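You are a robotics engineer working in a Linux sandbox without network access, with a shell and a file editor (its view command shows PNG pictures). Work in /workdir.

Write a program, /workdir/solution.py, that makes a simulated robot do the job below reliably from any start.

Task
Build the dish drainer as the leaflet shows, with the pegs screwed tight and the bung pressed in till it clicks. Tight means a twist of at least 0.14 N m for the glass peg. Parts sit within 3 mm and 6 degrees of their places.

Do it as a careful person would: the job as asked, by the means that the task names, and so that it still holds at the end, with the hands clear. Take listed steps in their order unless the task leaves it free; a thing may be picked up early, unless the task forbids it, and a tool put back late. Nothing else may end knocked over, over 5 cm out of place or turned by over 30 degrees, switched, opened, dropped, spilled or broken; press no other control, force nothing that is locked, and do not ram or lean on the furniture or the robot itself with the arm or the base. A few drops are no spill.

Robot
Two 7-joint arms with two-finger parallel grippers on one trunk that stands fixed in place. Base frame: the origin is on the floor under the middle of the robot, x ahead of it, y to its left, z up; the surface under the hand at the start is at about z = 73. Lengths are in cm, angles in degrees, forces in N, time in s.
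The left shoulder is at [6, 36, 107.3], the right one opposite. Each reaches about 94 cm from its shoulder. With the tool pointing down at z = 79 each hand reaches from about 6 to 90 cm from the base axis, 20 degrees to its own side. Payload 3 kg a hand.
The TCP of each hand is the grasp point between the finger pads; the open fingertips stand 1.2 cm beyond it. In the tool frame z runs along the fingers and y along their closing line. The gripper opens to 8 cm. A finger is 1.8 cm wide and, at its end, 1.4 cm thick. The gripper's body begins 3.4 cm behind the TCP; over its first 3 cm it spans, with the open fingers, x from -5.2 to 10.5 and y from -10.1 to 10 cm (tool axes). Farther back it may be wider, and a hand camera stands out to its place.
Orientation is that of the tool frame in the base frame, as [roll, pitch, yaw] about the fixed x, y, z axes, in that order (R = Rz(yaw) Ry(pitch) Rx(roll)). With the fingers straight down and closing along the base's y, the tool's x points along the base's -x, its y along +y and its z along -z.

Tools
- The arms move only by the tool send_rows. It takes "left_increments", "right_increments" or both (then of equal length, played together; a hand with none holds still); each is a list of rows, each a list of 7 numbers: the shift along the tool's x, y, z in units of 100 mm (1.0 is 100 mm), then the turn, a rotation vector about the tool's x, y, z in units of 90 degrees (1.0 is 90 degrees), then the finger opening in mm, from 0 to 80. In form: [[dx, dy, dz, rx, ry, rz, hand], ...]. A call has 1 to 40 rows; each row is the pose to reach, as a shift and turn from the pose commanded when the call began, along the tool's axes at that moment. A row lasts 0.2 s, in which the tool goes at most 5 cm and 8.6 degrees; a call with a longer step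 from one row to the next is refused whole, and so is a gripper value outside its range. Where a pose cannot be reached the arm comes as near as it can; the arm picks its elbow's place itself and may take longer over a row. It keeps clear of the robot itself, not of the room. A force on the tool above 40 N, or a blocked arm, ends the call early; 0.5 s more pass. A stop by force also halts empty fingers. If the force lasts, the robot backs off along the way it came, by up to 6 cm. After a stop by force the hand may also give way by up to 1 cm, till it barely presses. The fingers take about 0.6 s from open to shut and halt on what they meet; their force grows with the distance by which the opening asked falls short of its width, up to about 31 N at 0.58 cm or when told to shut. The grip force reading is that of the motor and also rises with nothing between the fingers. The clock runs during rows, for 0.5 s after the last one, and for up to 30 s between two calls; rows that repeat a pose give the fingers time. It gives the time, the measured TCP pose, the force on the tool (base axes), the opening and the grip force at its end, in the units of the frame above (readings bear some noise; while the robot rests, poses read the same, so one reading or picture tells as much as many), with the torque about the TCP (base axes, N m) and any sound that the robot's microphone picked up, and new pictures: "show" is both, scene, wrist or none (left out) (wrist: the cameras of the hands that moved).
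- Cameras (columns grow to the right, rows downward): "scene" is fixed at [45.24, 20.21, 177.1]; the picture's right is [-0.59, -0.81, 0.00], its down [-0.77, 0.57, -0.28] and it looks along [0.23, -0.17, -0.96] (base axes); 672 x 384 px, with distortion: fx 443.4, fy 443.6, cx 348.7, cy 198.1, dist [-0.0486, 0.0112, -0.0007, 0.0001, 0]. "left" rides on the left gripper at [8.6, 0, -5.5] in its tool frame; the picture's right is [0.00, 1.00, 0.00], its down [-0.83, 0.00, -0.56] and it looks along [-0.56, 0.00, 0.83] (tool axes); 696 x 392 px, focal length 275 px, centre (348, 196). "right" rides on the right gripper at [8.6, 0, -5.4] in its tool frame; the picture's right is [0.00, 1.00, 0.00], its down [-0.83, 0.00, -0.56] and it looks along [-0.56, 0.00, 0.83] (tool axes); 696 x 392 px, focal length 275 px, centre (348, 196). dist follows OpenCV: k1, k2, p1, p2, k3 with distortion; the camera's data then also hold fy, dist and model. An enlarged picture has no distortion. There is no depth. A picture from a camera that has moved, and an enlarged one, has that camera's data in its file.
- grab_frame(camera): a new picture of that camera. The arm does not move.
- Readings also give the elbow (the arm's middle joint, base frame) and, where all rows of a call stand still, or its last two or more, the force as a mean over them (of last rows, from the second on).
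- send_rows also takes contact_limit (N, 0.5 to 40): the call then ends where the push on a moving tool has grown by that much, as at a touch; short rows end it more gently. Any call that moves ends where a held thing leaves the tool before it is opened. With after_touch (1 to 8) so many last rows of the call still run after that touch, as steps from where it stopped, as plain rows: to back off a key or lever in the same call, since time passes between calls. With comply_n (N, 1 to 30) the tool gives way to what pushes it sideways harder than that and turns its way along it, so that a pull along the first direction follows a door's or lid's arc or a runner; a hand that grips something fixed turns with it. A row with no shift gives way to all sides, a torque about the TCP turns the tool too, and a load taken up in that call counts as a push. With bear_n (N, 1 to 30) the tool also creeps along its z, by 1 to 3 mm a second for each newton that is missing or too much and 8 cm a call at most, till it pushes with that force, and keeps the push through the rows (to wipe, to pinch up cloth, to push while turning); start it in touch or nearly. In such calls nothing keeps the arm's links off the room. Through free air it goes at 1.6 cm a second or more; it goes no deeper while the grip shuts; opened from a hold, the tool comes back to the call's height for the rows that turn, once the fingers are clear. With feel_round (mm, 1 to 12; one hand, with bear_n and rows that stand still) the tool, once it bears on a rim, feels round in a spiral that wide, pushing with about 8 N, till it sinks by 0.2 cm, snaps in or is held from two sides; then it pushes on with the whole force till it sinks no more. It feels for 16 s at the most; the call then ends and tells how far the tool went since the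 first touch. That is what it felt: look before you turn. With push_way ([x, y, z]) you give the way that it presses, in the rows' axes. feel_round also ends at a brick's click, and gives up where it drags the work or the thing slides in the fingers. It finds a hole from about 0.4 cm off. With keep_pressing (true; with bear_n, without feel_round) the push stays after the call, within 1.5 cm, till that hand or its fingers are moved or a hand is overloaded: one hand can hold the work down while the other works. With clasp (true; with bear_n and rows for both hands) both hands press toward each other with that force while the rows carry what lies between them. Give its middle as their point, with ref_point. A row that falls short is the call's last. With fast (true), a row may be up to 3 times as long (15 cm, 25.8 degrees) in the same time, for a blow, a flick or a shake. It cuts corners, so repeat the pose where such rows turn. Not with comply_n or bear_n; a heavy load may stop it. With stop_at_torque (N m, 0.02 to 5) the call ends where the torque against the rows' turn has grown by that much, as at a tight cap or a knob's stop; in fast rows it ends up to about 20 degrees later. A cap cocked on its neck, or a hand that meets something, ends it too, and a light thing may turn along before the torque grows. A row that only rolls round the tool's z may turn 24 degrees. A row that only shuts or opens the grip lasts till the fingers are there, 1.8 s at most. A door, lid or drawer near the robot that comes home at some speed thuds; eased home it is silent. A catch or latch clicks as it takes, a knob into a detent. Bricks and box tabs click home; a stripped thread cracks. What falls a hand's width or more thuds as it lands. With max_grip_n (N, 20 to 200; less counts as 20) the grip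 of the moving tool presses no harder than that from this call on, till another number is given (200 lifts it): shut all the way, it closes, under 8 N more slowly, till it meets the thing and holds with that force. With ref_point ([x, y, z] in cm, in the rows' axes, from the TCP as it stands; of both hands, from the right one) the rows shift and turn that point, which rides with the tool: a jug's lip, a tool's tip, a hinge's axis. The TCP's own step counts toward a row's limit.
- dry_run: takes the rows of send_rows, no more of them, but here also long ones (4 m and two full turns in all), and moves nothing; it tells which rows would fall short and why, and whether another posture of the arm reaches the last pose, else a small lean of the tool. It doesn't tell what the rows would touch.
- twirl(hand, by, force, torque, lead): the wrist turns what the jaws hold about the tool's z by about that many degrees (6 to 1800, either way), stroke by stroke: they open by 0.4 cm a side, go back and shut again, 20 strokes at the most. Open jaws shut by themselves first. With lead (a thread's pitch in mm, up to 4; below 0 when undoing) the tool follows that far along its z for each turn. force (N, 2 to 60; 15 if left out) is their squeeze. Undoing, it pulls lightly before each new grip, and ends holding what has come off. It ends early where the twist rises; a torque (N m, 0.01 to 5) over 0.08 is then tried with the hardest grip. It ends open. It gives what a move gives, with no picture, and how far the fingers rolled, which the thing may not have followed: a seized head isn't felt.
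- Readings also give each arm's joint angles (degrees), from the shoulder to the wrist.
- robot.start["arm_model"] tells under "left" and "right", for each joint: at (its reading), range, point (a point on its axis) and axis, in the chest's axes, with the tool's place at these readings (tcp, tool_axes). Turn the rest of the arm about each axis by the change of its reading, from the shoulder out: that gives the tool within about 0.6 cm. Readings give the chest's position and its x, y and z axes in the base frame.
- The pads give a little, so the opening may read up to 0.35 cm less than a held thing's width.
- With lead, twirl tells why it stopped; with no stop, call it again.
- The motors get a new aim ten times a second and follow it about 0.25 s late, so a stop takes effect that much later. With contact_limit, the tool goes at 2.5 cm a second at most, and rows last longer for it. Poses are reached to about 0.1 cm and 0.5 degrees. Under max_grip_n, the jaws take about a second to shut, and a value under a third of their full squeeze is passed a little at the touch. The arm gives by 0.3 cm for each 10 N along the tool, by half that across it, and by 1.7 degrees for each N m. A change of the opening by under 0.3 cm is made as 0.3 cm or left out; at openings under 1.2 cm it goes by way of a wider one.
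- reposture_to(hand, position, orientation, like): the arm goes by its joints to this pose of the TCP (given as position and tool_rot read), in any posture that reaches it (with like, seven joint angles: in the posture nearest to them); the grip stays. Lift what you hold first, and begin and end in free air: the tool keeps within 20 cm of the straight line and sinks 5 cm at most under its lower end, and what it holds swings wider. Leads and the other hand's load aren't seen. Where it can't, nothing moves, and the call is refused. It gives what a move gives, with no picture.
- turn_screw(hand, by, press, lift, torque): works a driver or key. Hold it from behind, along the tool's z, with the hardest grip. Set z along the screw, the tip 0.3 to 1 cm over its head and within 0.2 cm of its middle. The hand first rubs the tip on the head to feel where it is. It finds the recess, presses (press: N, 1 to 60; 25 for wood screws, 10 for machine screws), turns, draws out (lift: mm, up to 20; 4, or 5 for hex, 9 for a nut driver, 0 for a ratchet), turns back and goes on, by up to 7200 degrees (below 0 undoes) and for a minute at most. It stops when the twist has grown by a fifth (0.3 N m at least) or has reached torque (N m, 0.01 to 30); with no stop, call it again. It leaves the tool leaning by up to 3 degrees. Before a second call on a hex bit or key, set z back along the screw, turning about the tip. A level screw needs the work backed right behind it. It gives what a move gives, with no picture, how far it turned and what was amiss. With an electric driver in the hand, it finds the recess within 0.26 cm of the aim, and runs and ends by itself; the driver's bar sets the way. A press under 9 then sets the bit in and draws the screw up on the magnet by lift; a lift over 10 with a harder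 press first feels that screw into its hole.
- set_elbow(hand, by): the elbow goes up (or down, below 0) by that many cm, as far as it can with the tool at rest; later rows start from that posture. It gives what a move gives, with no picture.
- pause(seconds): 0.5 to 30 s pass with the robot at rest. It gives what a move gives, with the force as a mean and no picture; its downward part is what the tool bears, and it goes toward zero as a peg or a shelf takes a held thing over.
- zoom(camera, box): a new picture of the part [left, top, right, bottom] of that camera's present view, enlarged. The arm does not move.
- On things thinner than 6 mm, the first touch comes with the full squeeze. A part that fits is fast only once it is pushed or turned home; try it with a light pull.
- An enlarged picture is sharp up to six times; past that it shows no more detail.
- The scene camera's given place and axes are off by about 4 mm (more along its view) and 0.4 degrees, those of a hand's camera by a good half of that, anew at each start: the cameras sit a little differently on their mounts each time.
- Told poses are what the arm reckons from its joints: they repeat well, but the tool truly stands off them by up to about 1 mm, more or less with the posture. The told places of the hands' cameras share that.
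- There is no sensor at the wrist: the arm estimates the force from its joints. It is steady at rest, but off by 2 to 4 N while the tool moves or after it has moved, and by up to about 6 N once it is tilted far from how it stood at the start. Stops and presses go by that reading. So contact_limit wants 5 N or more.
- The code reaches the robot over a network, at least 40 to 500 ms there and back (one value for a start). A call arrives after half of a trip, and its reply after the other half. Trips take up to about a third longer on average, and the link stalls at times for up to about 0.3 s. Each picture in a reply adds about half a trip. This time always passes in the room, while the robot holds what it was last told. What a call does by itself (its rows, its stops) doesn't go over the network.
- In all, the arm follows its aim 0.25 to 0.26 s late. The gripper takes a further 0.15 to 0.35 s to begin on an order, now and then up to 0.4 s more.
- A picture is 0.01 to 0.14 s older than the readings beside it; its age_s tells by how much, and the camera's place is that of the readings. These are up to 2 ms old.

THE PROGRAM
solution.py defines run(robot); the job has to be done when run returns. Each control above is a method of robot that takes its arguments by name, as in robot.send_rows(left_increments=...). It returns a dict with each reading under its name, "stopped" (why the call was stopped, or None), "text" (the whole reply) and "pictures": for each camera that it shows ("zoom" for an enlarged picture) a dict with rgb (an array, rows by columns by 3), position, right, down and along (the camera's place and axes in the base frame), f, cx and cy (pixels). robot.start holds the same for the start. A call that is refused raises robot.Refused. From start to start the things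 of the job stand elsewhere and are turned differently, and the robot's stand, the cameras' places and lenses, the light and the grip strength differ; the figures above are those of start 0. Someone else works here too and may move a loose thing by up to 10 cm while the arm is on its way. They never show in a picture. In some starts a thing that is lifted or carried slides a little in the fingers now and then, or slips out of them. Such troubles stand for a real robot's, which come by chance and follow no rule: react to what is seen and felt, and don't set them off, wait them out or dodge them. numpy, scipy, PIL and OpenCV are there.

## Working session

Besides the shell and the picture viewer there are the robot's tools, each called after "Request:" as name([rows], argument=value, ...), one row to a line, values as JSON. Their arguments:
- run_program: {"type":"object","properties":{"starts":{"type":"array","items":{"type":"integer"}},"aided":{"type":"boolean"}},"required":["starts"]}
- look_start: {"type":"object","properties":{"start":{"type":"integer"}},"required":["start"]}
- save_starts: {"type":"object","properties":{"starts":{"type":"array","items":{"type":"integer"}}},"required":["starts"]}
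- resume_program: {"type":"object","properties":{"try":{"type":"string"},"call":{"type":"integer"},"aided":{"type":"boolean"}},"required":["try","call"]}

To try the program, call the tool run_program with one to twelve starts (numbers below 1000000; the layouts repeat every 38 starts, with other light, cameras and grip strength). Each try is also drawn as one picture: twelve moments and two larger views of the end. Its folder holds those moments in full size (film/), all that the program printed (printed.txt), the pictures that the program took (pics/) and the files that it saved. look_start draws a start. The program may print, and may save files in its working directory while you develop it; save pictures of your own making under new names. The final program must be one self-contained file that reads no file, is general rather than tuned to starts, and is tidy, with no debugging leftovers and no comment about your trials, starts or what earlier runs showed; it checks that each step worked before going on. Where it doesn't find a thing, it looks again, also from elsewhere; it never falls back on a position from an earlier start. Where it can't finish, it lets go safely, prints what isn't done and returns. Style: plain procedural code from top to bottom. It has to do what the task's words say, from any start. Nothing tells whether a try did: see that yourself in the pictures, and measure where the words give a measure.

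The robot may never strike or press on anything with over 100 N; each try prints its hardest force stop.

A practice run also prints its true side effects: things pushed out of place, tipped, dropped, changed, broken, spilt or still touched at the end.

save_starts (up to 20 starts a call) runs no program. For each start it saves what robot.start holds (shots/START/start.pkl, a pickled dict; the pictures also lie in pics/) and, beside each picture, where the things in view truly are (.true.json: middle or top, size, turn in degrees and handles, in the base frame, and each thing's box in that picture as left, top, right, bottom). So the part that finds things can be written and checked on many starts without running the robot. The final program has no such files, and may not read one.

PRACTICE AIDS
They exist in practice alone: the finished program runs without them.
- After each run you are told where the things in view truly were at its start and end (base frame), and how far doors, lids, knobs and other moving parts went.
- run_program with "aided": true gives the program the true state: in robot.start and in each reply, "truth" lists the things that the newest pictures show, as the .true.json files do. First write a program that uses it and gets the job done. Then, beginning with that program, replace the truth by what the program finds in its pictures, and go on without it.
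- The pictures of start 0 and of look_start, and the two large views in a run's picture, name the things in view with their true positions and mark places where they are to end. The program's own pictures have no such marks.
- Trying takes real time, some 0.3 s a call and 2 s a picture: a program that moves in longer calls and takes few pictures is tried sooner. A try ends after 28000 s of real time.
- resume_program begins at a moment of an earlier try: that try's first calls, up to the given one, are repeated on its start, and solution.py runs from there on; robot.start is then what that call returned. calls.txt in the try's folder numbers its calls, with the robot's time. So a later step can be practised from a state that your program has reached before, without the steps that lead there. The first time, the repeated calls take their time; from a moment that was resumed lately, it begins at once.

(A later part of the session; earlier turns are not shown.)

```bash
cd /workdir && cat src/10_head.py src/15_parts.py src/20_vision.py
```

```text
"""Builds the dish drainer: rails, pegs, hoops, bung, cutlery holder, divider.

Lengths are in cm, angles in degrees, poses are 4 x 4 matrices in the robot's base frame.
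"""
import itertools
import re

import cv2
import numpy as np
from scipy.spatial.transform import Rotation

HANDS = ("left", "right")
UP = np.array([0.0, 0.0, 1.0])
S = {}  # the robot, its last readings and what is known of the things on the table


# ---------------------------------------------------------------- poses

def turn(axis, degrees):
    T = np.eye(4)
    axis = np.eye(3)["xyz".index(axis)] if isinstance(axis, str) else axis
    T[:3, :3] = Rotation.from_rotvec(np.radians(degrees) * axis).as_matrix()
    return T


def shift(x, y, z):
    T = np.eye(4)
    T[:3, 3] = x, y, z
    return T


def inv(T):
    out = np.eye(4)
    out[:3, :3] = T[:3, :3].T
    out[:3, 3] = -T[:3, :3].T @ T[:3, 3]
    return out


def carry(T, points):
    return np.asarray(points, float) @ T[:3, :3].T + T[:3, 3]


def nudge(x):
    """The pose of a shift x[:3] and a rotation vector x[3:]."""
    T = shift(*x[:3])
    T[:3, :3] = Rotation.from_rotvec(np.radians(x[3:6])).as_matrix()
    return T


def as_six(T):
    return np.r_[T[:3, 3], Rotation.from_matrix(T[:3, :3]).as_rotvec(degrees=True)]


def unit(v):
    return v / (np.linalg.norm(v, axis=-1, keepdims=True) + 1e-12)


def angle(a, b):
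    return np.degrees(np.arccos(np.clip(unit(a) @ unit(b), -1, 1)))


def heading(v):
    return np.degrees(np.arctan2(v[1], v[0]))


def wrap(degrees):
    return (degrees + 180) % 360 - 180


DOWN = turn("y", 180)  # the tool pointing down, its camera on the robot's side


# ---------------------------------------------------------------- shapes, as convex sets of corners

def block(xs, ys, zs):
    return np.array(list(itertools.product(xs, ys, zs)), float)


def circle(radius, z, n=32):
    a = np.linspace(0, 2 * np.pi, n, endpoint=False)
    return np.c_[radius * np.cos(a), radius * np.sin(a), np.full(n, z)]


def lathe(*profile):
    return np.vstack([circle(radius, z) for radius, z in profile])


def rounded(half_x, half_y, radius, z):
    a = np.radians(np.add.outer([0, 90, 180, 270], np.linspace(0, 90, 6)))
    x = np.array([[1], [-1], [-1], [1]]) * (half_x - radius) + radius * np.cos(a)
    y = np.array([[1], [1], [-1], [-1]]) * (half_y - radius) + radius * np.sin(a)
    return np.c_[x.ravel(), y.ravel(), np.full(x.size, z)]




# ---------------------------------------------------------------- the kit
# A part's frame has z up as it is fitted, and its origin in the middle of its underside. The base's frame
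# has x toward the leaflet and y toward the hoops; its origin lies on the parts board. The board's frame is
# where the base stood at first.

BOARD_THICKNESS, TRAY_FLOOR = 1.0, 0.6
STUD_X, STUD_Y, STUD_TOP, BOSS_TOP = 5.5, (-6.8, 13.8), 4.5, 1.6
RAIL_TOP = BOSS_TOP + 2.0
HOOP_HOLES = (-6.4, -3.2, 0.0, 3.2, 6.4)
DRAIN = (-5.8, -12.2, 1.57)
FRAME = (2.82, -11.98)
BOARD = block((-14, 16), (-38, 38), (-BOARD_THICKNESS, 0))
TABLE = block((-43, 38), (-60, 60), (-BOARD_THICKNESS,))
WALL_Y = -63.0

DRAIN_RIM = (circle(0.72, DRAIN[2]) + (DRAIN[0], DRAIN[1], 0), UP, "hole")
FRAME_RIM = (rounded(4.33, 2.92, 0.01, 1.75) + (*FRAME, 0), UP, "hole")
BASE = {"pieces": [(np.vstack([rounded(9.5, 16.0, 1.38, z) for z in (0.53, 1.73)]), "white")], "rims": [DRAIN_RIM]}


def walls(x, y, half_x, half_y, thickness, top):
    xs, ys = x + np.array([-half_x, half_x]), y + np.array([-half_y, half_y])
    return ([block((a, a - np.sign(a - x) * thickness), ys, (0, top)) for a in xs]
            + [block(xs, (b, b - np.sign(b - y) * thickness), (0, top)) for b in ys])


TRAY = block((-9.5, 9.5), (-16, 16), (0, TRAY_FLOOR))
ON_BASE = (
    walls(0, 0, 9.5, 16.0, 0.5, 1.75) + walls(*FRAME, 4.65, 3.25, 0.3, 1.75)
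    + [lathe((1.3, 0), (1.3, DRAIN[2])) + (DRAIN[0], DRAIN[1], 0)]
    + [lathe((radius, 0), (radius, top)) + (x, y, 0) for x in (STUD_X, -STUD_X) for y in STUD_Y
       for radius, top in ((0.9, BOSS_TOP), (0.3, STUD_TOP))])
STANDS = [block((x - 1.0, x + 1.0), (19.5, 36.5), (0, 2.0)) for x in (2.5, 13.5)] + [
    block((-8.3, -6.3), (19.8, 25.8), (0, 2.6))]
SLOTS = {"hoop": [shift(8, 21.6 + 3.2 * k, 0.5) for k in range(5)], "divider": [shift(-7.3, 22.8, 0) @ turn("z", 90)]}
ON_BOARD = (
    STANDS + [lathe((1.3, 0), (1.3, 0.9)) + (12.8, -33.5, 0)]
    # the pins on which the pegs stand
    + [lathe((0.2, 0), (0.2, 0.6)) + (-10.5 + 5.8 * k, -33.5, 0) for k in range(4)]
    # the leaflet, which leans back, and the wall
    + [block((x, 40), (-22, 22), (0, 1.55 * (x - 17.5))) for x in np.arange(18.3, 36)]
    + [block((-70, 60), (WALL_Y - 20, WALL_Y + 1), (0, 45))])


def hoop_pieces(half=5.5, height=8.23, bend=2.0, rod=0.285):
    path = [(half, 0.0, 0.0)] + [(half - bend + bend * np.cos(a), height - bend + bend * np.sin(a), a)
                                 for a in np.radians(np.linspace(0, 90, 5))]
    path += [(-x, z, np.pi - a) for x, z, a in path[::-1]]
    ring = circle(rod, 0, 12)
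    rings = [np.c_[x + ring[:, 0] * np.cos(a), ring[:, 1], z + ring[:, 0] * np.sin(a)] for x, z, a in path]
    return [(np.vstack(rings[i:i + 2]), "dark") for i in range(len(rings) - 1)]


def rail_holes():
    top = [(circle(0.32, 2.0) + (x, 0, 0), UP, "hole") for x in HOOP_HOLES + (-10.3, 10.3)]
    return top + [(circle(0.32, 0.0) + (x, 0, 0), -UP, "hole") for x in (-10.3, 10.3)]


# rests: the turns from upright in which the part stays put; twins: how many turns about z look alike
UPRIGHT, FLIPPED = np.eye(4), turn("x", 180)
KIT = {
    "rail": {"count": 2, "twins": 2, "rests": [UPRIGHT, turn("x", 90), FLIPPED, turn("y", -90)], "rims": rail_holes(),
             "pieces": [(block((-11.5, 11.5), (-1.1, 1.1), (0, 2.0)), "wood")]},
    "peg": {"count": 4, "twins": 24, "rests": [UPRIGHT, turn("y", 90)],
            "rims": [(circle(0.8, 8.6), UP, "crease")],
            "pieces": [(lathe((0.8, 0), (0.9, 0.9), (0.9, 7.2)), "wood"),
                       (lathe((0.92, 7.2), (0.92, 8.3), (0.8, 8.6)), "mint")]},
    "hoop": {"count": 5, "twins": 2, "rests": [UPRIGHT, turn("x", 90)], "pieces": hoop_pieces()},
    "bung": {"count": 1, "twins": 24, "rests": [UPRIGHT, turn("y", 90), FLIPPED],
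             "rims": [(circle(1.04, 2.2), UP, "crease"), (circle(0.58, 0), -UP, "crease")],
             "pieces": [(lathe((0.58, 0), (0.69, 0.12), (0.69, 0.8)), "orange"),
                        (lathe((1.2, 0.8), (1.2, 2.0), (1.04, 2.2)), "orange")]},
    "holder": {"count": 1, "twins": 2, "rests": [UPRIGHT, turn("x", 90), turn("y", 90), FLIPPED],
               "rims": [(rounded(3.89, 2.54, 0.38, 8.95), UP, "hole")],
               "pieces": [(np.vstack([rounded(4.17, 2.8, 0.62, z) for z in (0, 8.95)]), "green")],
               "shell": walls(0, 0, 4.17, 2.8, 0.5, 8.95) + [block((-4, 4), (-2.6, 2.6), (0, 0.4))]},
    "divider": {"count": 1, "twins": 2, "rests": [UPRIGHT, turn("x", 90), turn("y", 90)],
                "pieces": [(block((-2.45, 2.45), (-0.2, 0.2), (0, 10.4)), "pale")]},
}

# places on a finger's pad, as x and z in the tool's frame; with TIP the fingertips go down till they touch
PAD = [(0, 0.3), (0, 0.6), (0, 0.95), (0.45, 0.6), (-0.45, 0.6), (0.45, 0.9), (-0.45, 0.9), (0.7, 1.05), (-0.7, 1.05)]
TIP = [(0, 1.1)]

# Where a part may be gripped: the point between the pads, the closing line, the part's width there, the fingers'
# opening, their widest slant about the closing line, the places on the pad that may serve, and the grip's cost.
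X, Y, Z = turn("z", 90), np.eye(4), turn("x", 90)  # closing lines, as the turns that bring the part's y onto them
HOLDS = {
    "rail": ([((s, 0, 1.2), Y, 2.2, 3.6, 38, PAD[:2], (s / 3.5) ** 2) for s in np.arange(-9, 9.1, 1.5)]
             + [((s, 0, 1.0), closing, width, width + 1.4, 180, PAD[:3], 6 + s / 2)
                for s in (0, 10) for closing, width in ((Y, 2.2), (Z, 2.0))]),
    "peg": [((0, 0, z), Y, 1.8, 3.2, 90, PAD[:3], cost) for z, cost in ((7.2, 0), (4.3, 4), (1.8, 6))],
    "hoop": ([((s, 0, 8.23), Y, 0.57, opening, 38, PAD[:1], s ** 2 / 2 + cost)
              for s in (-2, -1, 0, 1, 2) for opening, cost in ((2.0, 0), (1.3, 2))]
             + [((s, 0, 8.23), turn("x", roll), 0.57, 1.6, 30, TIP, 3 + abs(s))
                for s in (-3, -1.5, 0, 1.5, 3) for roll in range(0, 136, 15)]
             + [((s * 4.91, 0, 7.64), turn("y", -45 * s) @ X, 0.57, 1.6, 135, TIP, 7) for s in (-1, 1)]
             + [((s * 5.5, 0, z), X, 0.57, 1.6, 135, TIP, 8) for s in (-1, 1) for z in (1.2, 3.3, 5.4)]),
    "bung": [((0, 0, 1.4), Y, 2.4, 3.6, 180, PAD[:7], 0), ((0, 0, 1.4), Y, 2.4, 3.0, 135, PAD, 4),
             ((0, 0, 1.1), Z, 2.2, 3.4, 0, PAD[:3], 1)],
    "holder": ([((s, 0, 8.1), Y, 5.6, 7.2, 90, PAD[:2], abs(s) / 2) for s in (-3, -1.5, 0, 1.5, 3)]
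               + [((s, 0, 0.9), Y, 5.6, 7.2, 180, PAD[:1], 3) for s in (-3, 0, 3)]
               + [((s, y, 8.1), X, 0.3, 2.0, 53, PAD[:1], 4) for s in (-4.06, 4.06) for y in (-1.0, 1.0)]),
    "divider": ([((0, 0, 9.9), X, 4.9, 6.3, 90, PAD[:7], 0)]
                + [((s, 0, 9.8), Y, 0.4, 2.0, 53, PAD[:2], 4 + abs(s) / 2) for s in (-1.5, 0, 1.5)]
                + [((0, 0, z), X, 4.9, 6.3, 90, TIP, 3 + abs(z - 5.2) / 2) for z in (1.2, 5.2, 9.2)]),
}


def corners_of(kind):
    return np.vstack([corners for corners, _ in KIT[kind]["pieces"]])


def middle_of(kind):
    return (corners_of(kind).min(0) + corners_of(kind).max(0)) / 2


def pieces_of(part):
    return [carry(part["pose"], corners) for corners, _ in KIT[part["kind"]]["pieces"]]


def centre_of(part):
    return carry(part["pose"], middle_of(part["kind"]))


def resting(kind, rest, x, y, level):
    """The pose of a part that lies turned by `rest` on that level, with its middle over (x, y)."""
    T = rest @ shift(*-middle_of(kind))
    return shift(x, y, level - carry(T, corners_of(kind))[:, 2].min()) @ T
# ---------------------------------------------------------------- pictures

# hue of each material against white, as log red/green and log blue/green, and the spread of each
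HUES = {"wood": (0.32, -0.50, 0.20, 0.20), "mint": (-0.30, -0.18, 0.10, 0.10), "green": (-0.42, -0.28, 0.17, 0.15),
        "orange": (0.75, -0.80, 0.24, 0.50), "board": (-0.14, 0.10, 0.07, 0.07), "white": (0.0, 0.0, 0.08, 0.08)}


def camera_pose(picture):
    T = shift(*picture["position"])
    T[:3, :3] = Rotation.from_matrix(np.c_[picture["right"], picture["down"], picture["along"]]).as_matrix()
    return T


def make_view(hand, picture, width):
    """A picture together with the tool pose and finger opening at which it was taken."""
    return {"hand": hand, "rgb": picture["rgb"].astype(np.float32), "f": picture["f"], "width": width,
            "centre": np.array([picture["cx"], picture["cy"]]) - 0.5,
            "tool": camera_pose(picture) @ inv(S["told_mount"][hand])}


def eye(view):
    return view["tool"] @ S["mount"][view["hand"]]


def project(view, points, camera=None):
    q = carry(inv(eye(view) if camera is None else camera), points)
    return view["centre"] + view["f"] * q[..., :2] / np.maximum(q[..., 2:], 0.5)


def on_level(view, pixels, z):
    """Where the rays through these pixels meet the level z."""
    camera = eye(view)
    flat = (np.asarray(pixels, float) - view["centre"]) / view["f"]
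    rays = np.concatenate([flat, np.ones_like(flat[..., :1])], -1) @ camera[:3, :3].T
    return camera[:3, 3] + rays * (z - camera[2, 3]) / np.minimum(rays[..., 2:], -1e-3)


def white_level(rgb):
    """The colour of the table top, the largest bright area above the fingers."""
    pixels = rgb[:260].reshape(-1, 3).astype(float) + 2
    return np.median(pixels[pixels.sum(1) > np.percentile(pixels.sum(1), 75)], axis=0)


def likeness(hand, rgb, material):
    """How much these colours look like the material, from 0 to 1."""
    c = (rgb + 2) / S["white"][hand]
    level = c[..., 1]
    red, blue = np.log(c[..., 0] / level), np.log(c[..., 2] / level)
    if material == "dark":
        return np.clip((0.45 - c.max(-1)) / 0.15, 0, 1) * np.exp(-(np.hypot(red, blue) / 0.25) ** 4)
    a, b, spread_a, spread_b = HUES[material]
    if material == "green":  # it pales where it is brightly lit
        a, b = (hue * (1.25 - np.minimum(level, 0.8)) for hue in (a, b))
    like = np.exp(-0.7 * np.hypot((red - a) / spread_a, (blue - b) / spread_b) ** 4)
    if material == "white":
        like = like * np.clip((level - 0.3) / 0.15, 0, 1)
    return like


def mask_of(view, material):
    if material not in view:
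        rgb = cv2.GaussianBlur(view["rgb"], (0, 0), 0.8)
        view[material] = likeness(view["hand"], rgb, material)
        if material == "dark":  # a rod is darker than what lies on both sides of it, a shadow is not
            around = cv2.morphologyEx(rgb.sum(2), cv2.MORPH_CLOSE, np.ones((int(view["f"] / 40) * 2 + 1,) * 2))
            view[material] *= np.clip((0.8 - rgb.sum(2) / (around + 1)) / 0.2, 0, 1)
    return view[material]


def hull_of(view, corners):
    pixels = project(view, corners).astype(np.float32)
    order = cv2.convexHull(pixels, returnPoints=False).ravel()
    return pixels[order], order


def paint(view, pieces, grow=0):
    """The pixels that these convex pieces cover."""
    canvas = np.zeros(view["rgb"].shape[:2], np.uint8)
    for corners in pieces:
        if carry(inv(eye(view)), corners)[:, 2].max() > 1:
            cv2.fillConvexPoly(canvas, np.round(hull_of(view, corners)[0] * 4).astype(np.int32), 1, shift=2)
    return cv2.dilate(canvas, np.ones((2 * grow + 1,) * 2, np.uint8)) if grow else canvas


def sample(image, pixels, fill=0):
    pixels = np.asarray(pixels, np.float32)
    out = cv2.remap(image, pixels.reshape(len(pixels), -1, 2), None, cv2.INTER_LINEAR,
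                    borderMode=cv2.BORDER_CONSTANT, borderValue=fill)
    return out.reshape(pixels.shape[:-1] + image.shape[2:])


def finger_pieces(width):
    """Pads, finger ends and finger roots, in the tool's frame."""
    pieces = []
    for side in (-1, 1):
        def slab(y0, y1, z):
            return block((-0.9, 0.9), (side * (width / 2 + y0), side * (width / 2 + y1)), (z,))
        pieces += [np.vstack([slab(0.05, 1.4, 1.2), slab(0.05, 1.4, -0.6)]),
                   np.vstack([slab(0.8, 1.5, -0.6), slab(1.5, 3.0, -3.4)])]
    return pieces


def hidden_mask(view, others=(), grow=4):
    fingers = [carry(view["tool"], piece) for piece in finger_pieces(view["width"])]
    return paint(view, fingers + list(others), grow)


def behind_stand(view, points):
    """Whether the line of sight to each point meets one of the stands on the board."""
    camera = np.float32(carry(inv(S["board"]), eye(view)[:3, 3]))
    rays = np.moveaxis(np.float32(carry(inv(S["board"]), points)) - camera, -1, 0) + 1e-9
    hidden = False
    for stand in STANDS:
        a, b = ([side / ray for side, ray in zip(corner - camera, rays)] for corner in np.float32(stand[[0, -1]]))
        hidden |= np.minimum(a, b).max(0) < np.minimum(np.maximum(a, b).min(0), 1)
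    return hidden


# ---------------------------------------------------------------- fitting shapes to edges

def walk(view, T, starts, ends, inside, gap=7.0):
    """Points about `gap` pixels apart along segments, with their normals away from the pixel `inside`."""
    a, b = project(view, carry(T, starts)), project(view, carry(T, ends))
    length = np.minimum(np.linalg.norm(b - a, axis=1), 3000) + 1e-9
    reached = np.r_[0, np.cumsum(length)]
    at = np.arange(gap / 2, reached[-1], gap)
    k = np.searchsorted(reached, at) - 1
    share = ((at - reached[k]) / length[k])[:, None]
    depth_a, depth_b = (np.maximum(carry(inv(eye(view)) @ T, p[k])[:, 2:], 0.5) for p in (starts, ends))
    share = share * depth_a / (share * depth_a + (1 - share) * depth_b)
    normals = unit((b - a)[k] @ np.array([[0, 1], [-1, 0]]))
    normals *= np.sign(np.sum(normals * (a[k] - inside), axis=1))[:, None]
    return starts[k] + share * (ends[k] - starts[k]), normals


def outline(view, shape, T, hidden):
    """The shape's visible outline and the rims of its holes: (points, normals, material) in groups."""
    groups = []
    pieces = [carry(T, corners) for corners, _ in shape["pieces"]]
    distances = [np.linalg.norm(piece.mean(0) - eye(view)[:3, 3]) for piece in pieces]
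    for i, (corners, material) in enumerate(shape["pieces"]):
        if material is None:
            continue
        hull, order = hull_of(view, pieces[i])
        points, normals = walk(view, T, corners[order], corners[np.roll(order, -1)], hull.mean(0))
        if len(points):
            covered = paint(view, [pieces[j] for j, (_, its) in enumerate(shape["pieces"])
                                   if j != i and (its == material or distances[j] < distances[i])])
            keep = sample(covered, project(view, carry(T, points)) + 2.5 * normals) == 0
            groups.append((points[keep], normals[keep], material))
    for rim, facing, material in shape.get("rims", ()):
        if unit(eye(view)[:3, 3] - carry(T, rim.mean(0))) @ T[:3, :3] @ facing > 0.3:
            middle = project(view, carry(T, rim.mean(0)))
            groups.append(walk(view, T, rim, np.roll(rim, -1, 0), middle, 4.0) + (material,))
    visible = []
    for points, normals, material in groups:
        if len(points):
            world = carry(T, points)
            pixels = project(view, world)
            keep = (sample(hidden, pixels, 1) == 0) & (carry(inv(eye(view)), world)[:, 2] > 2)
            keep &= np.all((pixels > 5) & (pixels < np.array(hidden.shape[::-1]) - 6), axis=1)
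            keep &= ~behind_stand(view, world)
            if material == "white":  # it shows against the board, not against the table
                behind = carry(inv(S["board"]), on_level(view, pixels + 4 * normals, S["board"][2, 3]))
                keep &= np.all((behind > BOARD.min(0))[:, :2] & (behind < BOARD.max(0))[:, :2], axis=1)
            if keep.any():
                visible.append((points[keep], normals[keep], material))
    return visible


def find_edges(view, pixels, normals, material, reach):
    """Offsets along the normals to the edge that has the material on its inner side; nan where there is none."""
    steps = np.arange(-reach - 3, reach + 3.01, 0.5)
    across = normals @ np.array([[0, 1], [-1, 0]])
    grid = (pixels[:, None, None] + steps[:, None, None] * normals[:, None, None]
            + np.array([-1.5, 0, 1.5])[:, None] * across[:, None, None])
    colours = sample(view["rgb"], np.clip(grid, 0, np.array(view["rgb"].shape[1::-1]) - 1)).mean(2)
    inner, outer = colours[:, :-12], colours[:, 12:]
    rise = np.sum((colours[:, 8:-4] - colours[:, 4:-8]) * unit(outer - inner), -1)
    brighter = np.log((outer.sum(-1) + 9) / (inner.sum(-1) + 9))
    if material == "hole":
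        gate = np.clip(brighter / 0.15, 0, 1)
    elif material == "dark":
        gate = np.clip(brighter / 0.15, 0, 1) * likeness(view["hand"], inner, "dark")
    elif material == "white":
        gate = np.clip(-brighter / 0.15, 0, 1) * likeness(view["hand"], inner, "white")
    elif material == "crease":
        gate = 1.0
    elif material == "pale":
        gate = likeness(view["hand"], inner, "white")
    else:
        gate = likeness(view["hand"], inner, material) * (1 - 0.8 * likeness(view["hand"], outer, material))
    strength = rise * gate / S["white"][view["hand"]][1]
    rows = np.arange(len(pixels))
    best = np.argmax(strength * np.exp(-0.5 * (steps[6:-6] / reach) ** 2), axis=1)
    found = strength[rows, best] > 0.03
    for _ in range(3):
        best = np.clip(best, 1, rise.shape[1] - 2)
        best = best - 1 + np.argmax([rise[rows, best - 1], rise[rows, best], rise[rows, best + 1]], axis=0)
    found &= (best > 0) & (best < rise.shape[1] - 1)
    best = np.clip(best, 1, rise.shape[1] - 2)
    low, peak, high = rise[rows, best - 1], rise[rows, best], rise[rows, best + 1]
    vertex = np.clip(0.5 * (high - low) / np.maximum(2 * peak - low - high, 1e-6), -1, 1)
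    return np.where(found, steps[6:-6][best] + 0.5 * vertex, np.nan)


def match(view, groups, T, reach):
    """Pairs outline points with edges: (points, normals, the edges' places along the normals)."""
    points, normals, places = [np.zeros((0, 3))], [np.zeros((0, 2))], [np.zeros(0)]
    for p, n, material in groups:
        pixels = project(view, carry(T, p))
        points.append(p)
        normals.append(n)
        places.append(np.sum(pixels * n, 1) + find_edges(view, pixels, n, material, reach))
    return np.vstack(points), np.vstack(normals), np.concatenate(places)


def misses(view, pairs, T, camera=None):
    points, normals, places = pairs
    return np.sum(project(view, carry(T, points), camera) * normals, 1) - places


def solve(errors, x, spread, scale):
    """Robust least squares on pixel errors, with x drawn toward zero by its spread."""
    for _ in range(3):
        r = errors(x)
        seen = np.isfinite(r)
        J = np.stack([(errors(x + 1e-3 * e) - r)[seen] / 1e-3 for e in np.eye(len(x))], 1)
        weights = 1 / (1 + (r[seen] / scale) ** 2) ** 2
        x = x - np.linalg.solve(J.T * weights @ J + np.diag(spread ** -2.0),
                                J.T @ (weights * r[seen]) + x / spread ** 2)
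    return x


def fit(shape, T, views, spread, play=0.5, pivot=None, others=()):
    """Moves the pose T, by about `play` at most, till the shape's edges lie on those in the views.

    `spread` is how far it may shift along and turn about the axes of `pivot`. Returns the pose and the
    share of the outline that found its edge."""
    pivot = shift(*T[:3, 3]) if pivot is None else pivot
    spread = np.maximum(spread, 1e-4)
    hidden = [hidden_mask(view, others) for view in views]

    def posed(x):
        return pivot @ nudge(x) @ inv(pivot) @ T

    def errors(x):
        return np.concatenate([misses(view, p, posed(x)) for view, p in zip(views, pairs)])

    x = np.zeros(6)
    scale = np.mean([view["f"] / np.linalg.norm(eye(view)[:3, 3] - pivot[:3, 3]) for view in views])
    for share in (1.0, 1.0, 0.5, 0.25, 0.0, 0.0):
        reach = round(max(3, max(share * play, 0.08) * scale))
        pairs = [match(view, outline(view, shape, posed(x), mask), posed(x), reach)
                 for view, mask in zip(views, hidden)]
        x = solve(errors, x, spread, 0.5 * reach)
    last = errors(x)
    for view, p in zip(views, pairs): draw(view, p, posed(x))  # dbg
    return posed(x), np.sum(np.abs(last) < max(1.2, 0.065 * scale)) / max(len(last), 15)
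```

```bash
cd /workdir && cat src/30_motion.py src/35_room.py src/40_look.py
```

```text
# ---------------------------------------------------------------- moving

UPPER_ARM, FOREARM, ELBOW_ROOM = 32.66, 39.28, 13
# where a hand waits: ahead of the robot, aside of the board's middle, above it
PARK = {"left": np.array([53, 48, 29]), "right": np.array([53, -43, 29])}


def side_of(hand):
    return 1 if hand == "left" else -1


def other(hand):
    return HANDS[hand == "left"]


def reading(hand, name):
    return np.array(S["reply"][hand + "_" + name])


def tool(hand):
    T = shift(*reading(hand, "position"))
    T[:3, :3] = Rotation.from_euler("xyz", reading(hand, "tool_rot"), degrees=True).as_matrix()
    return T


def facing(position, yaw=0, lean=0):
    """A tool pose; with lean above 0 the fingers point away from the camera's side."""
    return shift(*position) @ turn("z", yaw) @ turn("y", -lean) @ DOWN


def raised(T, by):
    return shift(0, 0, by) @ T


def posture(hand, T):
    """The arm, elbow up, at tool poses T: the wrist from the shoulder, the forearm's direction, the wrist's
    bend, and its roll from the middle of its range."""
    z = T[..., :3, 2]
    flange = T[..., :3, 3] - 20.7 * z - S["shoulder"][hand]
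    forearm = flange
    for _ in range(3):
        outward = unit(forearm - z * np.sum(forearm * z, -1, keepdims=True))
        wrist = flange - 8.8 * outward
        span = np.linalg.norm(wrist, axis=-1)
        dip = np.arccos(np.clip((span ** 2 + FOREARM ** 2 - UPPER_ARM ** 2) / (2 * span * FOREARM), -1, 1))
        slope = (np.arcsin(wrist[..., 2] / span) - dip - np.radians(12.1))[..., None]
        forearm = unit(wrist * (1, 1, 0)) * np.cos(slope) + UP * np.sin(slope)
    bend = np.degrees(np.arccos(np.clip(np.sum(forearm * z, -1), -1, 1)))
    bend *= np.sign(np.sum(outward * np.cross(np.cross(forearm, UP), z), -1))
    roll = np.degrees(np.arctan2(-np.sum(outward * T[..., :3, 1], -1), -np.sum(outward * T[..., :3, 0], -1)))
    return wrist, forearm, bend, wrap(roll + 45 * side_of(hand))


def off_wall(y):
    return y - S["board"][1, 3] - WALL_Y


def elbow_at(hand, T):
    """At tool poses T: how far the elbow swings out, to the side from which the tool leans, and its y."""
    wrist = posture(hand, T)[0]
    span = np.linalg.norm(wrist, axis=-1)
    sideways = np.sum(T[..., :3, 2] * np.cross(UP, unit(wrist * (1, 1, 0))), -1)
    along = (span ** 2 + UPPER_ARM ** 2 - FOREARM ** 2) / (2 * span)
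    swing = np.sqrt(np.maximum(UPPER_ARM ** 2 - along ** 2, 0)) * sideways
    return swing, S["shoulder"][hand][1] + (along * wrist[..., 1] - swing * wrist[..., 0]) / span


def strain(hand, T):
    """What it costs the arm to hold the tool at T; infinite where it can't."""
    wrist, _, bend, roll = posture(hand, T)
    span = np.linalg.norm(wrist, axis=-1)
    swing, elbow_y = elbow_at(hand, T)
    cost = (np.maximum(span - 68, 0) ** 2 / 3 + np.maximum(30 - bend, 0) / 8 + np.abs(swing) / 10
            + np.abs(roll - 45 * side_of(hand)) / 200 + np.maximum(np.abs(roll) - 125, 0) / 15)
    fine = (span < 71.2) & (span > 28) & (bend > 12) & (np.abs(roll) < 148) & (off_wall(elbow_y) > ELBOW_ROOM + 2)
    for back in (0, 20.7):  # it keeps off the other hand's waiting place
        fine &= side_of(hand) * (T[..., 1, 3] - back * T[..., 1, 2] - S["board"][1, 3] - PARK[other(hand)][1]) > 22
    return np.where(fine, cost, np.inf)


def lean_and_yaw(hand, T):
    """Splits a tool pose into its lean, as a rotation vector, and its yaw within the wrist's range."""
    lean = unit(np.cross(-UP, T[:3, 2])) * angle(-UP, T[:3, 2])
    yaw = heading((inv(nudge(np.r_[0, 0, 0, lean])) @ T @ DOWN)[:3, 0])
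    about = heading(T[:3, 3] - S["shoulder"][hand]) + posture(hand, T)[3] - 45 * side_of(hand)
    return np.r_[T[:3, 3], lean, about + wrap(yaw - about)]


def line(hand, start, end, step=4.0, swing=7.0):
    """Evenly spaced tool poses after `start`, up to `end`."""
    a, b = lean_and_yaw(hand, start), lean_and_yaw(hand, end)
    d = b - a
    n = int(max(np.linalg.norm(d[:3]) / step, (np.linalg.norm(d[3:6]) + abs(d[6])) / swing)) + 1
    return [nudge(x[:6]) @ turn("z", x[6]) @ DOWN for x in a + np.arange(1, n + 1)[:, None] * d / n]


def send(hand, poses, opening=None, **options):
    """Plays tool poses as rows. Returns whether the call ran to its end."""
    if opening is not None:
        S["opening"][hand] = opening
    start = tool(hand)
    while poses:
        rows = [as_six(inv(start) @ T) for T in poses[:40]]
        rows = list(itertools.takewhile(lambda x: np.linalg.norm(x[3:]) < 160, rows))
        increments = [list(x / (10, 10, 10, 90, 90, 90)) + [10 * S["opening"][hand]] for x in rows]
        S["reply"] = S["robot"].send_rows(**{hand + "_increments": increments}, **options)
        S["clicks"] += "heard: snap" in S["reply"]["text"]
        start, poses = poses[len(rows) - 1], poses[len(rows):]
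        told(hand, len(rows), options, start)  # dbg
        if S["reply"]["stopped"]:
            return False
    return True


def move(hand, T, opening=None, step=4.0, **options):
    return send(hand, line(hand, tool(hand), T, step), opening, **options)


def grip(hand, opening):
    send(hand, [tool(hand)], opening)
    return float(reading(hand, "width"))


def ease(hand):
    """Takes the weight off what the hand presses on."""
    if not S["reply"]["stopped"]:
        move(hand, raised(tool(hand), 0.04 * max(reading(hand, "contact_force")[2] - 2, 0)))


def push(hand, force, depth):
    """Goes straight down, by about that depth at the most, till it meets that force."""
    move(hand, raised(tool(hand), -depth - 0.05 * force - 0.2), step=0.12, contact_limit=force)
    ease(hand)


def tuck(hand):
    """Raises an elbow that has wandered out to one side."""
    left, elbow = np.cross(UP, unit(posture(hand, tool(hand))[0] * (1, 1, 0))), reading(hand, "elbow")
    if abs((elbow - S["shoulder"][hand]) @ left) > (4 if off_wall(elbow[1]) > ELBOW_ROOM + 5 else 2):
        S["reply"] = S["robot"].set_elbow(hand=hand, by=20)
        told(hand, 0, "set_elbow", tool(hand))  # dbg


def sweep(hand, poses, opening, fast):
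    """Plays the poses of a long way, in stretches so short that the elbow can't wander to the wall meanwhile."""
    while poses:
        tuck(hand)
        ahead = elbow_at(hand, np.array([tool(hand)] + poses))[1]
        ahead += min(reading(hand, "elbow")[1] - ahead[0], 0) - (1.6 if fast else 0.8) * np.arange(len(ahead))
        count = max(np.argmax(np.r_[off_wall(ahead[1:]) < ELBOW_ROOM, True]), 1)
        if not send(hand, poses[:count], opening, fast=fast):
            return False
        poses = poses[count:]
    return True


# ---------------------------------------------------------------- keeping clear of things

CELL, MAP_CORNER = 0.2, np.float32([10, -90])
HAND_BOXES = [  # body, clamp, camera (two), its stalk, flange; in the tool's frame
    ((-3.1, 3.1), (-10.1, 10.1), (-9.9, -3.4)), ((-5.3, -3.1), (-2.6, 2.6), (-9.9, -4.6)),
    ((7.0, 9.7), (-2.0, 2.0), (-8.5, -5.0)), ((9.7, 10.6), (-2.0, 2.0), (-8.5, -5.7)),
    ((3.1, 7.0), (-1.0, 1.0), (-9.0, -6.0)), ((-5.3, 5.3), (-5.3, 5.3), (-20.0, -10.0))]


def skin(box, gap):
    """Points on the faces of a box, but for its rear one."""
    points = block(*[np.linspace(a, b, int(abs(b - a) / gap) + 2) for a, b in box])
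    return points[np.any(points == points.max(0), axis=1) | np.any((points == points.min(0))[:, :2], axis=1)]


HAND_SKIN = np.vstack([skin(box, 0.9) for box in HAND_BOXES[:-1]] + [skin(HAND_BOXES[-1], 1.8)])
JOINT_SKIN = lathe((0, -7), (2, -6.7), (4, -5.7), (5.5, -4.3), (7, 0))[::2]


def hand_points(opening):
    roots = [skin(((-1, 1), (side * (opening / 2 + a), side * (opening / 2 + b)), z), 0.7) for side in (-1, 1)
             for a, b, z in ((0.8, 2.2, (-2.0, -0.6)), (1.2, 3.0, (-3.4, -2.0)))]
    ends = [skin(((-0.9, 0.9), (side * opening / 2, side * (opening / 2 + 1.4)), (-0.6, 1.2)), 0.7) for side in (-1, 1)]
    return np.vstack([HAND_SKIN] + roots + ends)


def filling(kind):
    """Points all through a part, its corners among them."""
    chance = np.random.default_rng(0)
    points = [corners_of(kind)]
    for corners, _ in KIT[kind]["pieces"]:
        a, b = corners[chance.integers(len(corners), size=(2, 600 // len(KIT[kind]["pieces"])))]
        points.append(a + chance.random((len(a), 1)) * (b - a))
    return np.vstack(points)


def relief(pieces, grow=0):
    """A map of heights: the table, the board and the base's floor, and these convex pieces."""
    heights = np.full((600, 900), S["board"][2, 3] - BOARD_THICKNESS, np.float32)
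    pieces = [carry(S["board"], BOARD), carry(S["base"], TRAY)] + pieces
    for piece in sorted(pieces, key=lambda corners: corners[:, 2].max()):
        cells = ((piece[:, :2] - MAP_CORNER) / CELL)[:, ::-1].astype(np.float32)
        cv2.fillConvexPoly(heights, np.round(cv2.convexHull(cells)).astype(np.int32), float(piece[:, 2].max()))
    return cv2.dilate(heights, np.ones((2 * grow + 1,) * 2, np.uint8))


def standing(*without):
    """The parts whose places are known, but for these and those in a hand."""
    return [part for part in S["parts"] if part["pose"] is not None
            and not any(part is gone for gone in without + tuple(S["held"].values()))]


def silhouettes(*without):
    return [piece for part in standing(*without) for piece in pieces_of(part)]


def surroundings(*without, grow=1):
    fixed = [carry(S["base"], piece) for piece in ON_BASE] + [carry(S["board"], piece) for piece in ON_BOARD]
    loose = [carry(part["pose"], piece) for part in standing(*without)
             for piece in KIT[part["kind"]].get("shell") or [corners for corners, _ in KIT[part["kind"]]["pieces"]]]
    return relief(fixed + loose, grow)


def level_at(heights, points):
    cells = (np.float32(points[..., :2]) - MAP_CORNER) / np.float32(CELL) + np.float32(0.5)
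    return np.take(heights, cells[..., 0].astype(np.int32) * heights.shape[1] + cells[..., 1].astype(np.int32),
                   mode="clip")


def headroom(heights, points):
    return np.min(points[..., 2] - level_at(heights, points), -1)


def room(hand, T, points, heights):
    """For each tool pose of T, how far the wrist and these points of the tool's frame are above things."""
    wrist, forearm = posture(hand, T)[:2]
    arm = np.concatenate([(S["shoulder"][hand] + wrist - back * forearm)[:, None] + JOINT_SKIN for back in (0, 12)], 1)
    points = np.float32(np.c_[points, np.ones(len(points))].T)
    free = [headroom(heights, (np.float32(T[k:k + 50, :3]) @ points).transpose(0, 2, 1)) for k in range(0, len(T), 50)]
    return np.minimum(headroom(heights, arm), np.concatenate(free))


def travel(hand, target, opening=None, margin=1.5):
    """Goes to the target: up, across and down where something stands in the way."""
    start, part = tool(hand), S["held"].get(hand)
    points = hand_points(max(S["opening"][hand], opening or 0))
    if part:
        points = np.vstack([points, carry(part["in_hand"], filling(part["kind"]))])
    way = np.array([start] + line(hand, start, target, 1.0, 4.0))
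    short = margin - room(hand, way, points, surroundings(grow=4))
    stops = [target]
    if short.max() > 0:
        level = min(np.max((way[:, 2, 3] + short)[short > 0]), S["board"][2, 3] + 32)
        stops = [raised(T, max(level - T[2, 3], 0)) for T in (start, target)] + stops
    poses = []
    for a, b in zip([start] + stops, stops):
        if not np.allclose(a, b):
            poses += line(hand, a, b, *((4.5, 8.0) if part else (7.0, 16.0)))
            poses.append(b)
    return sweep(hand, poses, opening, fast=not part)


def park(hand):
    place = PARK[hand] + S["board"][:3, 3] * (0, 1, 1)
    if np.linalg.norm(tool(hand)[:3, 3] - place) > 3:
        travel(hand, facing(place))


def bring_in(hand, target, opening=None):
    """Travels with one hand, once the other is out of the way."""
    park(other(hand))
    return travel(hand, target, opening)


# ---------------------------------------------------------------- looking

def snap(hand, box=(0, 0, 696, 392)):
    picture = S["robot"].zoom(camera=hand, box=[int(round(b)) for b in box])["pictures"]["zoom"]
    view = make_view(hand, picture, float(reading(hand, "width")))
    keep(view)  # dbg
    return view


def look(hand, points, most=4.0):
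    """A picture that is enlarged, by `most` at the most, to show these points."""
    size = np.array([696, 392])
    whole = {"hand": hand, "tool": tool(hand), "f": S["focal"][hand], "centre": size / 2}
    pixels = np.clip(project(whole, points), 0, size)
    low, high = pixels.min(0), pixels.max(0)
    half = size / 2 * np.clip(np.max((high - low + 30) / size), 1 / most, 1)
    middle = np.clip((low + high) / 2, half, size - half)
    return snap(hand, np.r_[middle - half, middle + half])


def viewpoint(hand, target, distance, yaw=0, lean=0):
    """The tool pose at which the camera has the target in the middle of its picture."""
    T = facing((0, 0, 0), yaw, lean)
    return shift(*(target - carry(T @ S["mount"][hand], (0, 0, distance)))) @ T


def find_base(view):
    """The base's pose, or None: where a white rim of its size has the blue-grey board all round it."""
    chance = np.random.default_rng(0)
    hidden = hidden_mask(view) > 0
    board, white = mask_of(view, "board"), mask_of(view, "white")
    contrast = np.where(hidden, 0, board - white).astype(np.float32)
    along = np.linspace(0, 1, 8)[:, None, None]
    corners = block((-1, 1), (-1, 1), (1,))[[0, 1, 3, 2]]
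    ring = (corners + along * (np.roll(corners, 1, 0) - corners)).reshape(-1, 3)
    points = np.vstack([ring * (10.7, 17.2, 1.2), ring * (8.7, 15.2, 1.2), ring * (4, 10, 1.2)])
    weights = np.repeat([1, -0.7, -0.3], len(ring)) / len(ring)
    x = np.zeros((1, 6))
    for scale in 0.5 ** np.arange(6):
        x = np.repeat(x, 6000 // len(x), 0)
        x[:, [0, 1, 5]] += chance.uniform(-1, 1, (len(x), 3)) * scale * np.array([14, 14, 25])
        T = S["base"] @ poses_of(UPRIGHT, x)
        pixels = np.clip(project(view, points @ T[:, :3, :3].transpose(0, 2, 1) + T[:, None, :3, 3]), -9, 999)
        x = x[np.argsort(-sample(contrast, pixels) @ weights)[:20]]
    if not S["mapped"]:
        S["board"] = S["base"] @ nudge(x[0])
    T, quality = fit(BASE, S["base"] @ nudge(x[0]), [view], [2, 2, 0.5, 0, 0, 3], 1.2)
    note("find base q%.2f" % quality, as_six(T))  # dbg
    return T if quality > 0.5 else None


def pad_edges(view):
    """The edges of the black finger pads, whose places are known: (points, normals, material) in groups."""
    groups = []
    for side in (-1, 1):
        def at(x, y, z):
            return np.array([[x, side * (view["width"] / 2 + y), z]])
        for start, end, inside in ((at(0.865, 0.94, -0.3), at(0.865, 0.94, 0.7), at(0.865, 0.5, 0)),
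                                   (at(-0.7, 0.8, -0.577), at(0.7, 0.8, -0.577), at(0, 0.5, -0.577)),
                                   (at(0.865, 0.35, 0.964), at(0.865, 0.85, 0.964), at(0.865, 0.5, 0)),
                                   (at(-0.852, 0.35, -0.556), at(-0.852, 0.75, -0.556), at(0, 0.5, -0.577))):
            points, normals = walk(view, view["tool"], start, end, project(view, carry(view["tool"], inside[0])), 5)
            pixels = project(view, carry(view["tool"], points))
            keep = np.all((pixels > 5) & (pixels < np.array(view["rgb"].shape[1::-1]) - 6), axis=1)
            if keep.any():
                groups.append((points[keep], normals[keep], "dark"))
    return groups


def rough_shift(hand, pad_views):
    """The shift of the camera from its told place at which the pads' edges are darker inside than outside."""
    S["mount"][hand] = S["told_mount"][hand]
    shifts = block(*[np.linspace(-most, most, 31) for most in (0.9, 0.9, 1.5)])
    score = -2 * np.sum(shifts ** 2, 1)
    for view in pad_views:
        level = np.log(cv2.GaussianBlur(view["rgb"].sum(2), (0, 0), 2) + 9)
        for points, normals, _ in pad_edges(view):
            pixels = project(view, carry(inv(S["mount"][hand]), points[::3]) - shifts[:, None], np.eye(4))
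            inner, outer = (sample(level, pixels + way * normals[::3], np.nan) for way in (-6, 6))
            score += np.nansum(np.clip((outer - inner) / 0.3, -0.5, 1), 1)
    return shifts[np.argmax(score)]


def calibrate(hand, base_views, pad_views):
    """Finds where the hand's camera truly sits, and the base's pose, from the base's outline and the pads."""
    told, guess = S["told_mount"][hand], S["base"]
    spread = np.r_[[0.5] * 3, [0.4] * 3, 1, 1, 1, 0.03, 0.03, 2, [0.04] * 6 * len(base_views)]
    x = np.r_[rough_shift(hand, pad_views), np.zeros(len(spread) - 3)]

    def base_in(k, x):
        wobble = base_views[k]["tool"] @ nudge(x[12 + 6 * k:18 + 6 * k]) @ inv(base_views[k]["tool"])
        return wobble @ guess @ nudge(x[6:12])

    def errors(x):
        mount = told @ nudge(x[:6])
        return np.concatenate(
            [misses(v, p, base_in(k, x), v["tool"] @ mount) for k, (v, p) in enumerate(zip(base_views, on_base))]
            + [0.5 * misses(v, p, v["tool"], v["tool"] @ mount) for v, p in zip(pad_views, on_pads)])

    for reach in (20, 16, 10, 6, 4, 4, 3, 3):
        S["mount"][hand] = told @ nudge(x[:6])
        on_base = [match(v, outline(v, BASE, base_in(k, x), hidden_mask(v)), base_in(k, x), reach)
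                   for k, v in enumerate(base_views)]
        on_pads = [match(v, pad_edges(v), v["tool"], min(reach + 1, 10)) for v in pad_views]
        x = solve(errors, x, spread, 0.4 * reach)
    S["mount"][hand] = told @ nudge(x[:6])
    note("calibrated", hand, x[:6], "base", as_six(guess @ nudge(x[6:12])), np.mean(np.abs(errors(x)) < 1))  # dbg
    return guess @ nudge(x[6:12]), np.mean(np.abs(errors(x)) < 1)


def learn_camera(hand):
    side = side_of(hand)
    base_views, pad_views = [], []
    for yaw, lean, offset, distance in ((25, 8, 8, 25), (0, 0, 4, 27), (-35, -5, 6, 27)):
        target = carry(S["base"], (0, side * offset, BOSS_TOP))
        bring_in(hand, viewpoint(hand, target, distance, side * yaw, lean), 8.0)
        base_views.append(snap(hand, (80, 45, 616, 347)))
        if yaw == 0:
            pad_views += [snap(hand, (150, 235, 330, 345)), snap(hand, (366, 235, 546, 345))]
    grip(hand, 4.0)
    pad_views.append(snap(hand, (218, 220, 478, 366)))
    return calibrate(hand, base_views, pad_views)


def wake(robot):
    """Takes in the start's readings."""
    S.update(robot=robot, reply=robot.start, opening={}, shoulder={}, told_mount={},
             mount={}, white={}, focal={}, held={}, parts=[], grips={}, clicks=0, mapped=False)
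    chest = np.array(robot.start["chest axes"]).T
    for hand in HANDS:
        picture = robot.start["pictures"][hand]
        S["opening"][hand] = 8.0
        S["shoulder"][hand] = robot.start["chest position"] + chest @ robot.start["arm_model"][hand]["point"][0]
        S["mount"][hand] = S["told_mount"][hand] = inv(tool(hand)) @ camera_pose(picture)
        S["white"][hand], S["focal"][hand] = white_level(picture["rgb"]), picture["f"]
```

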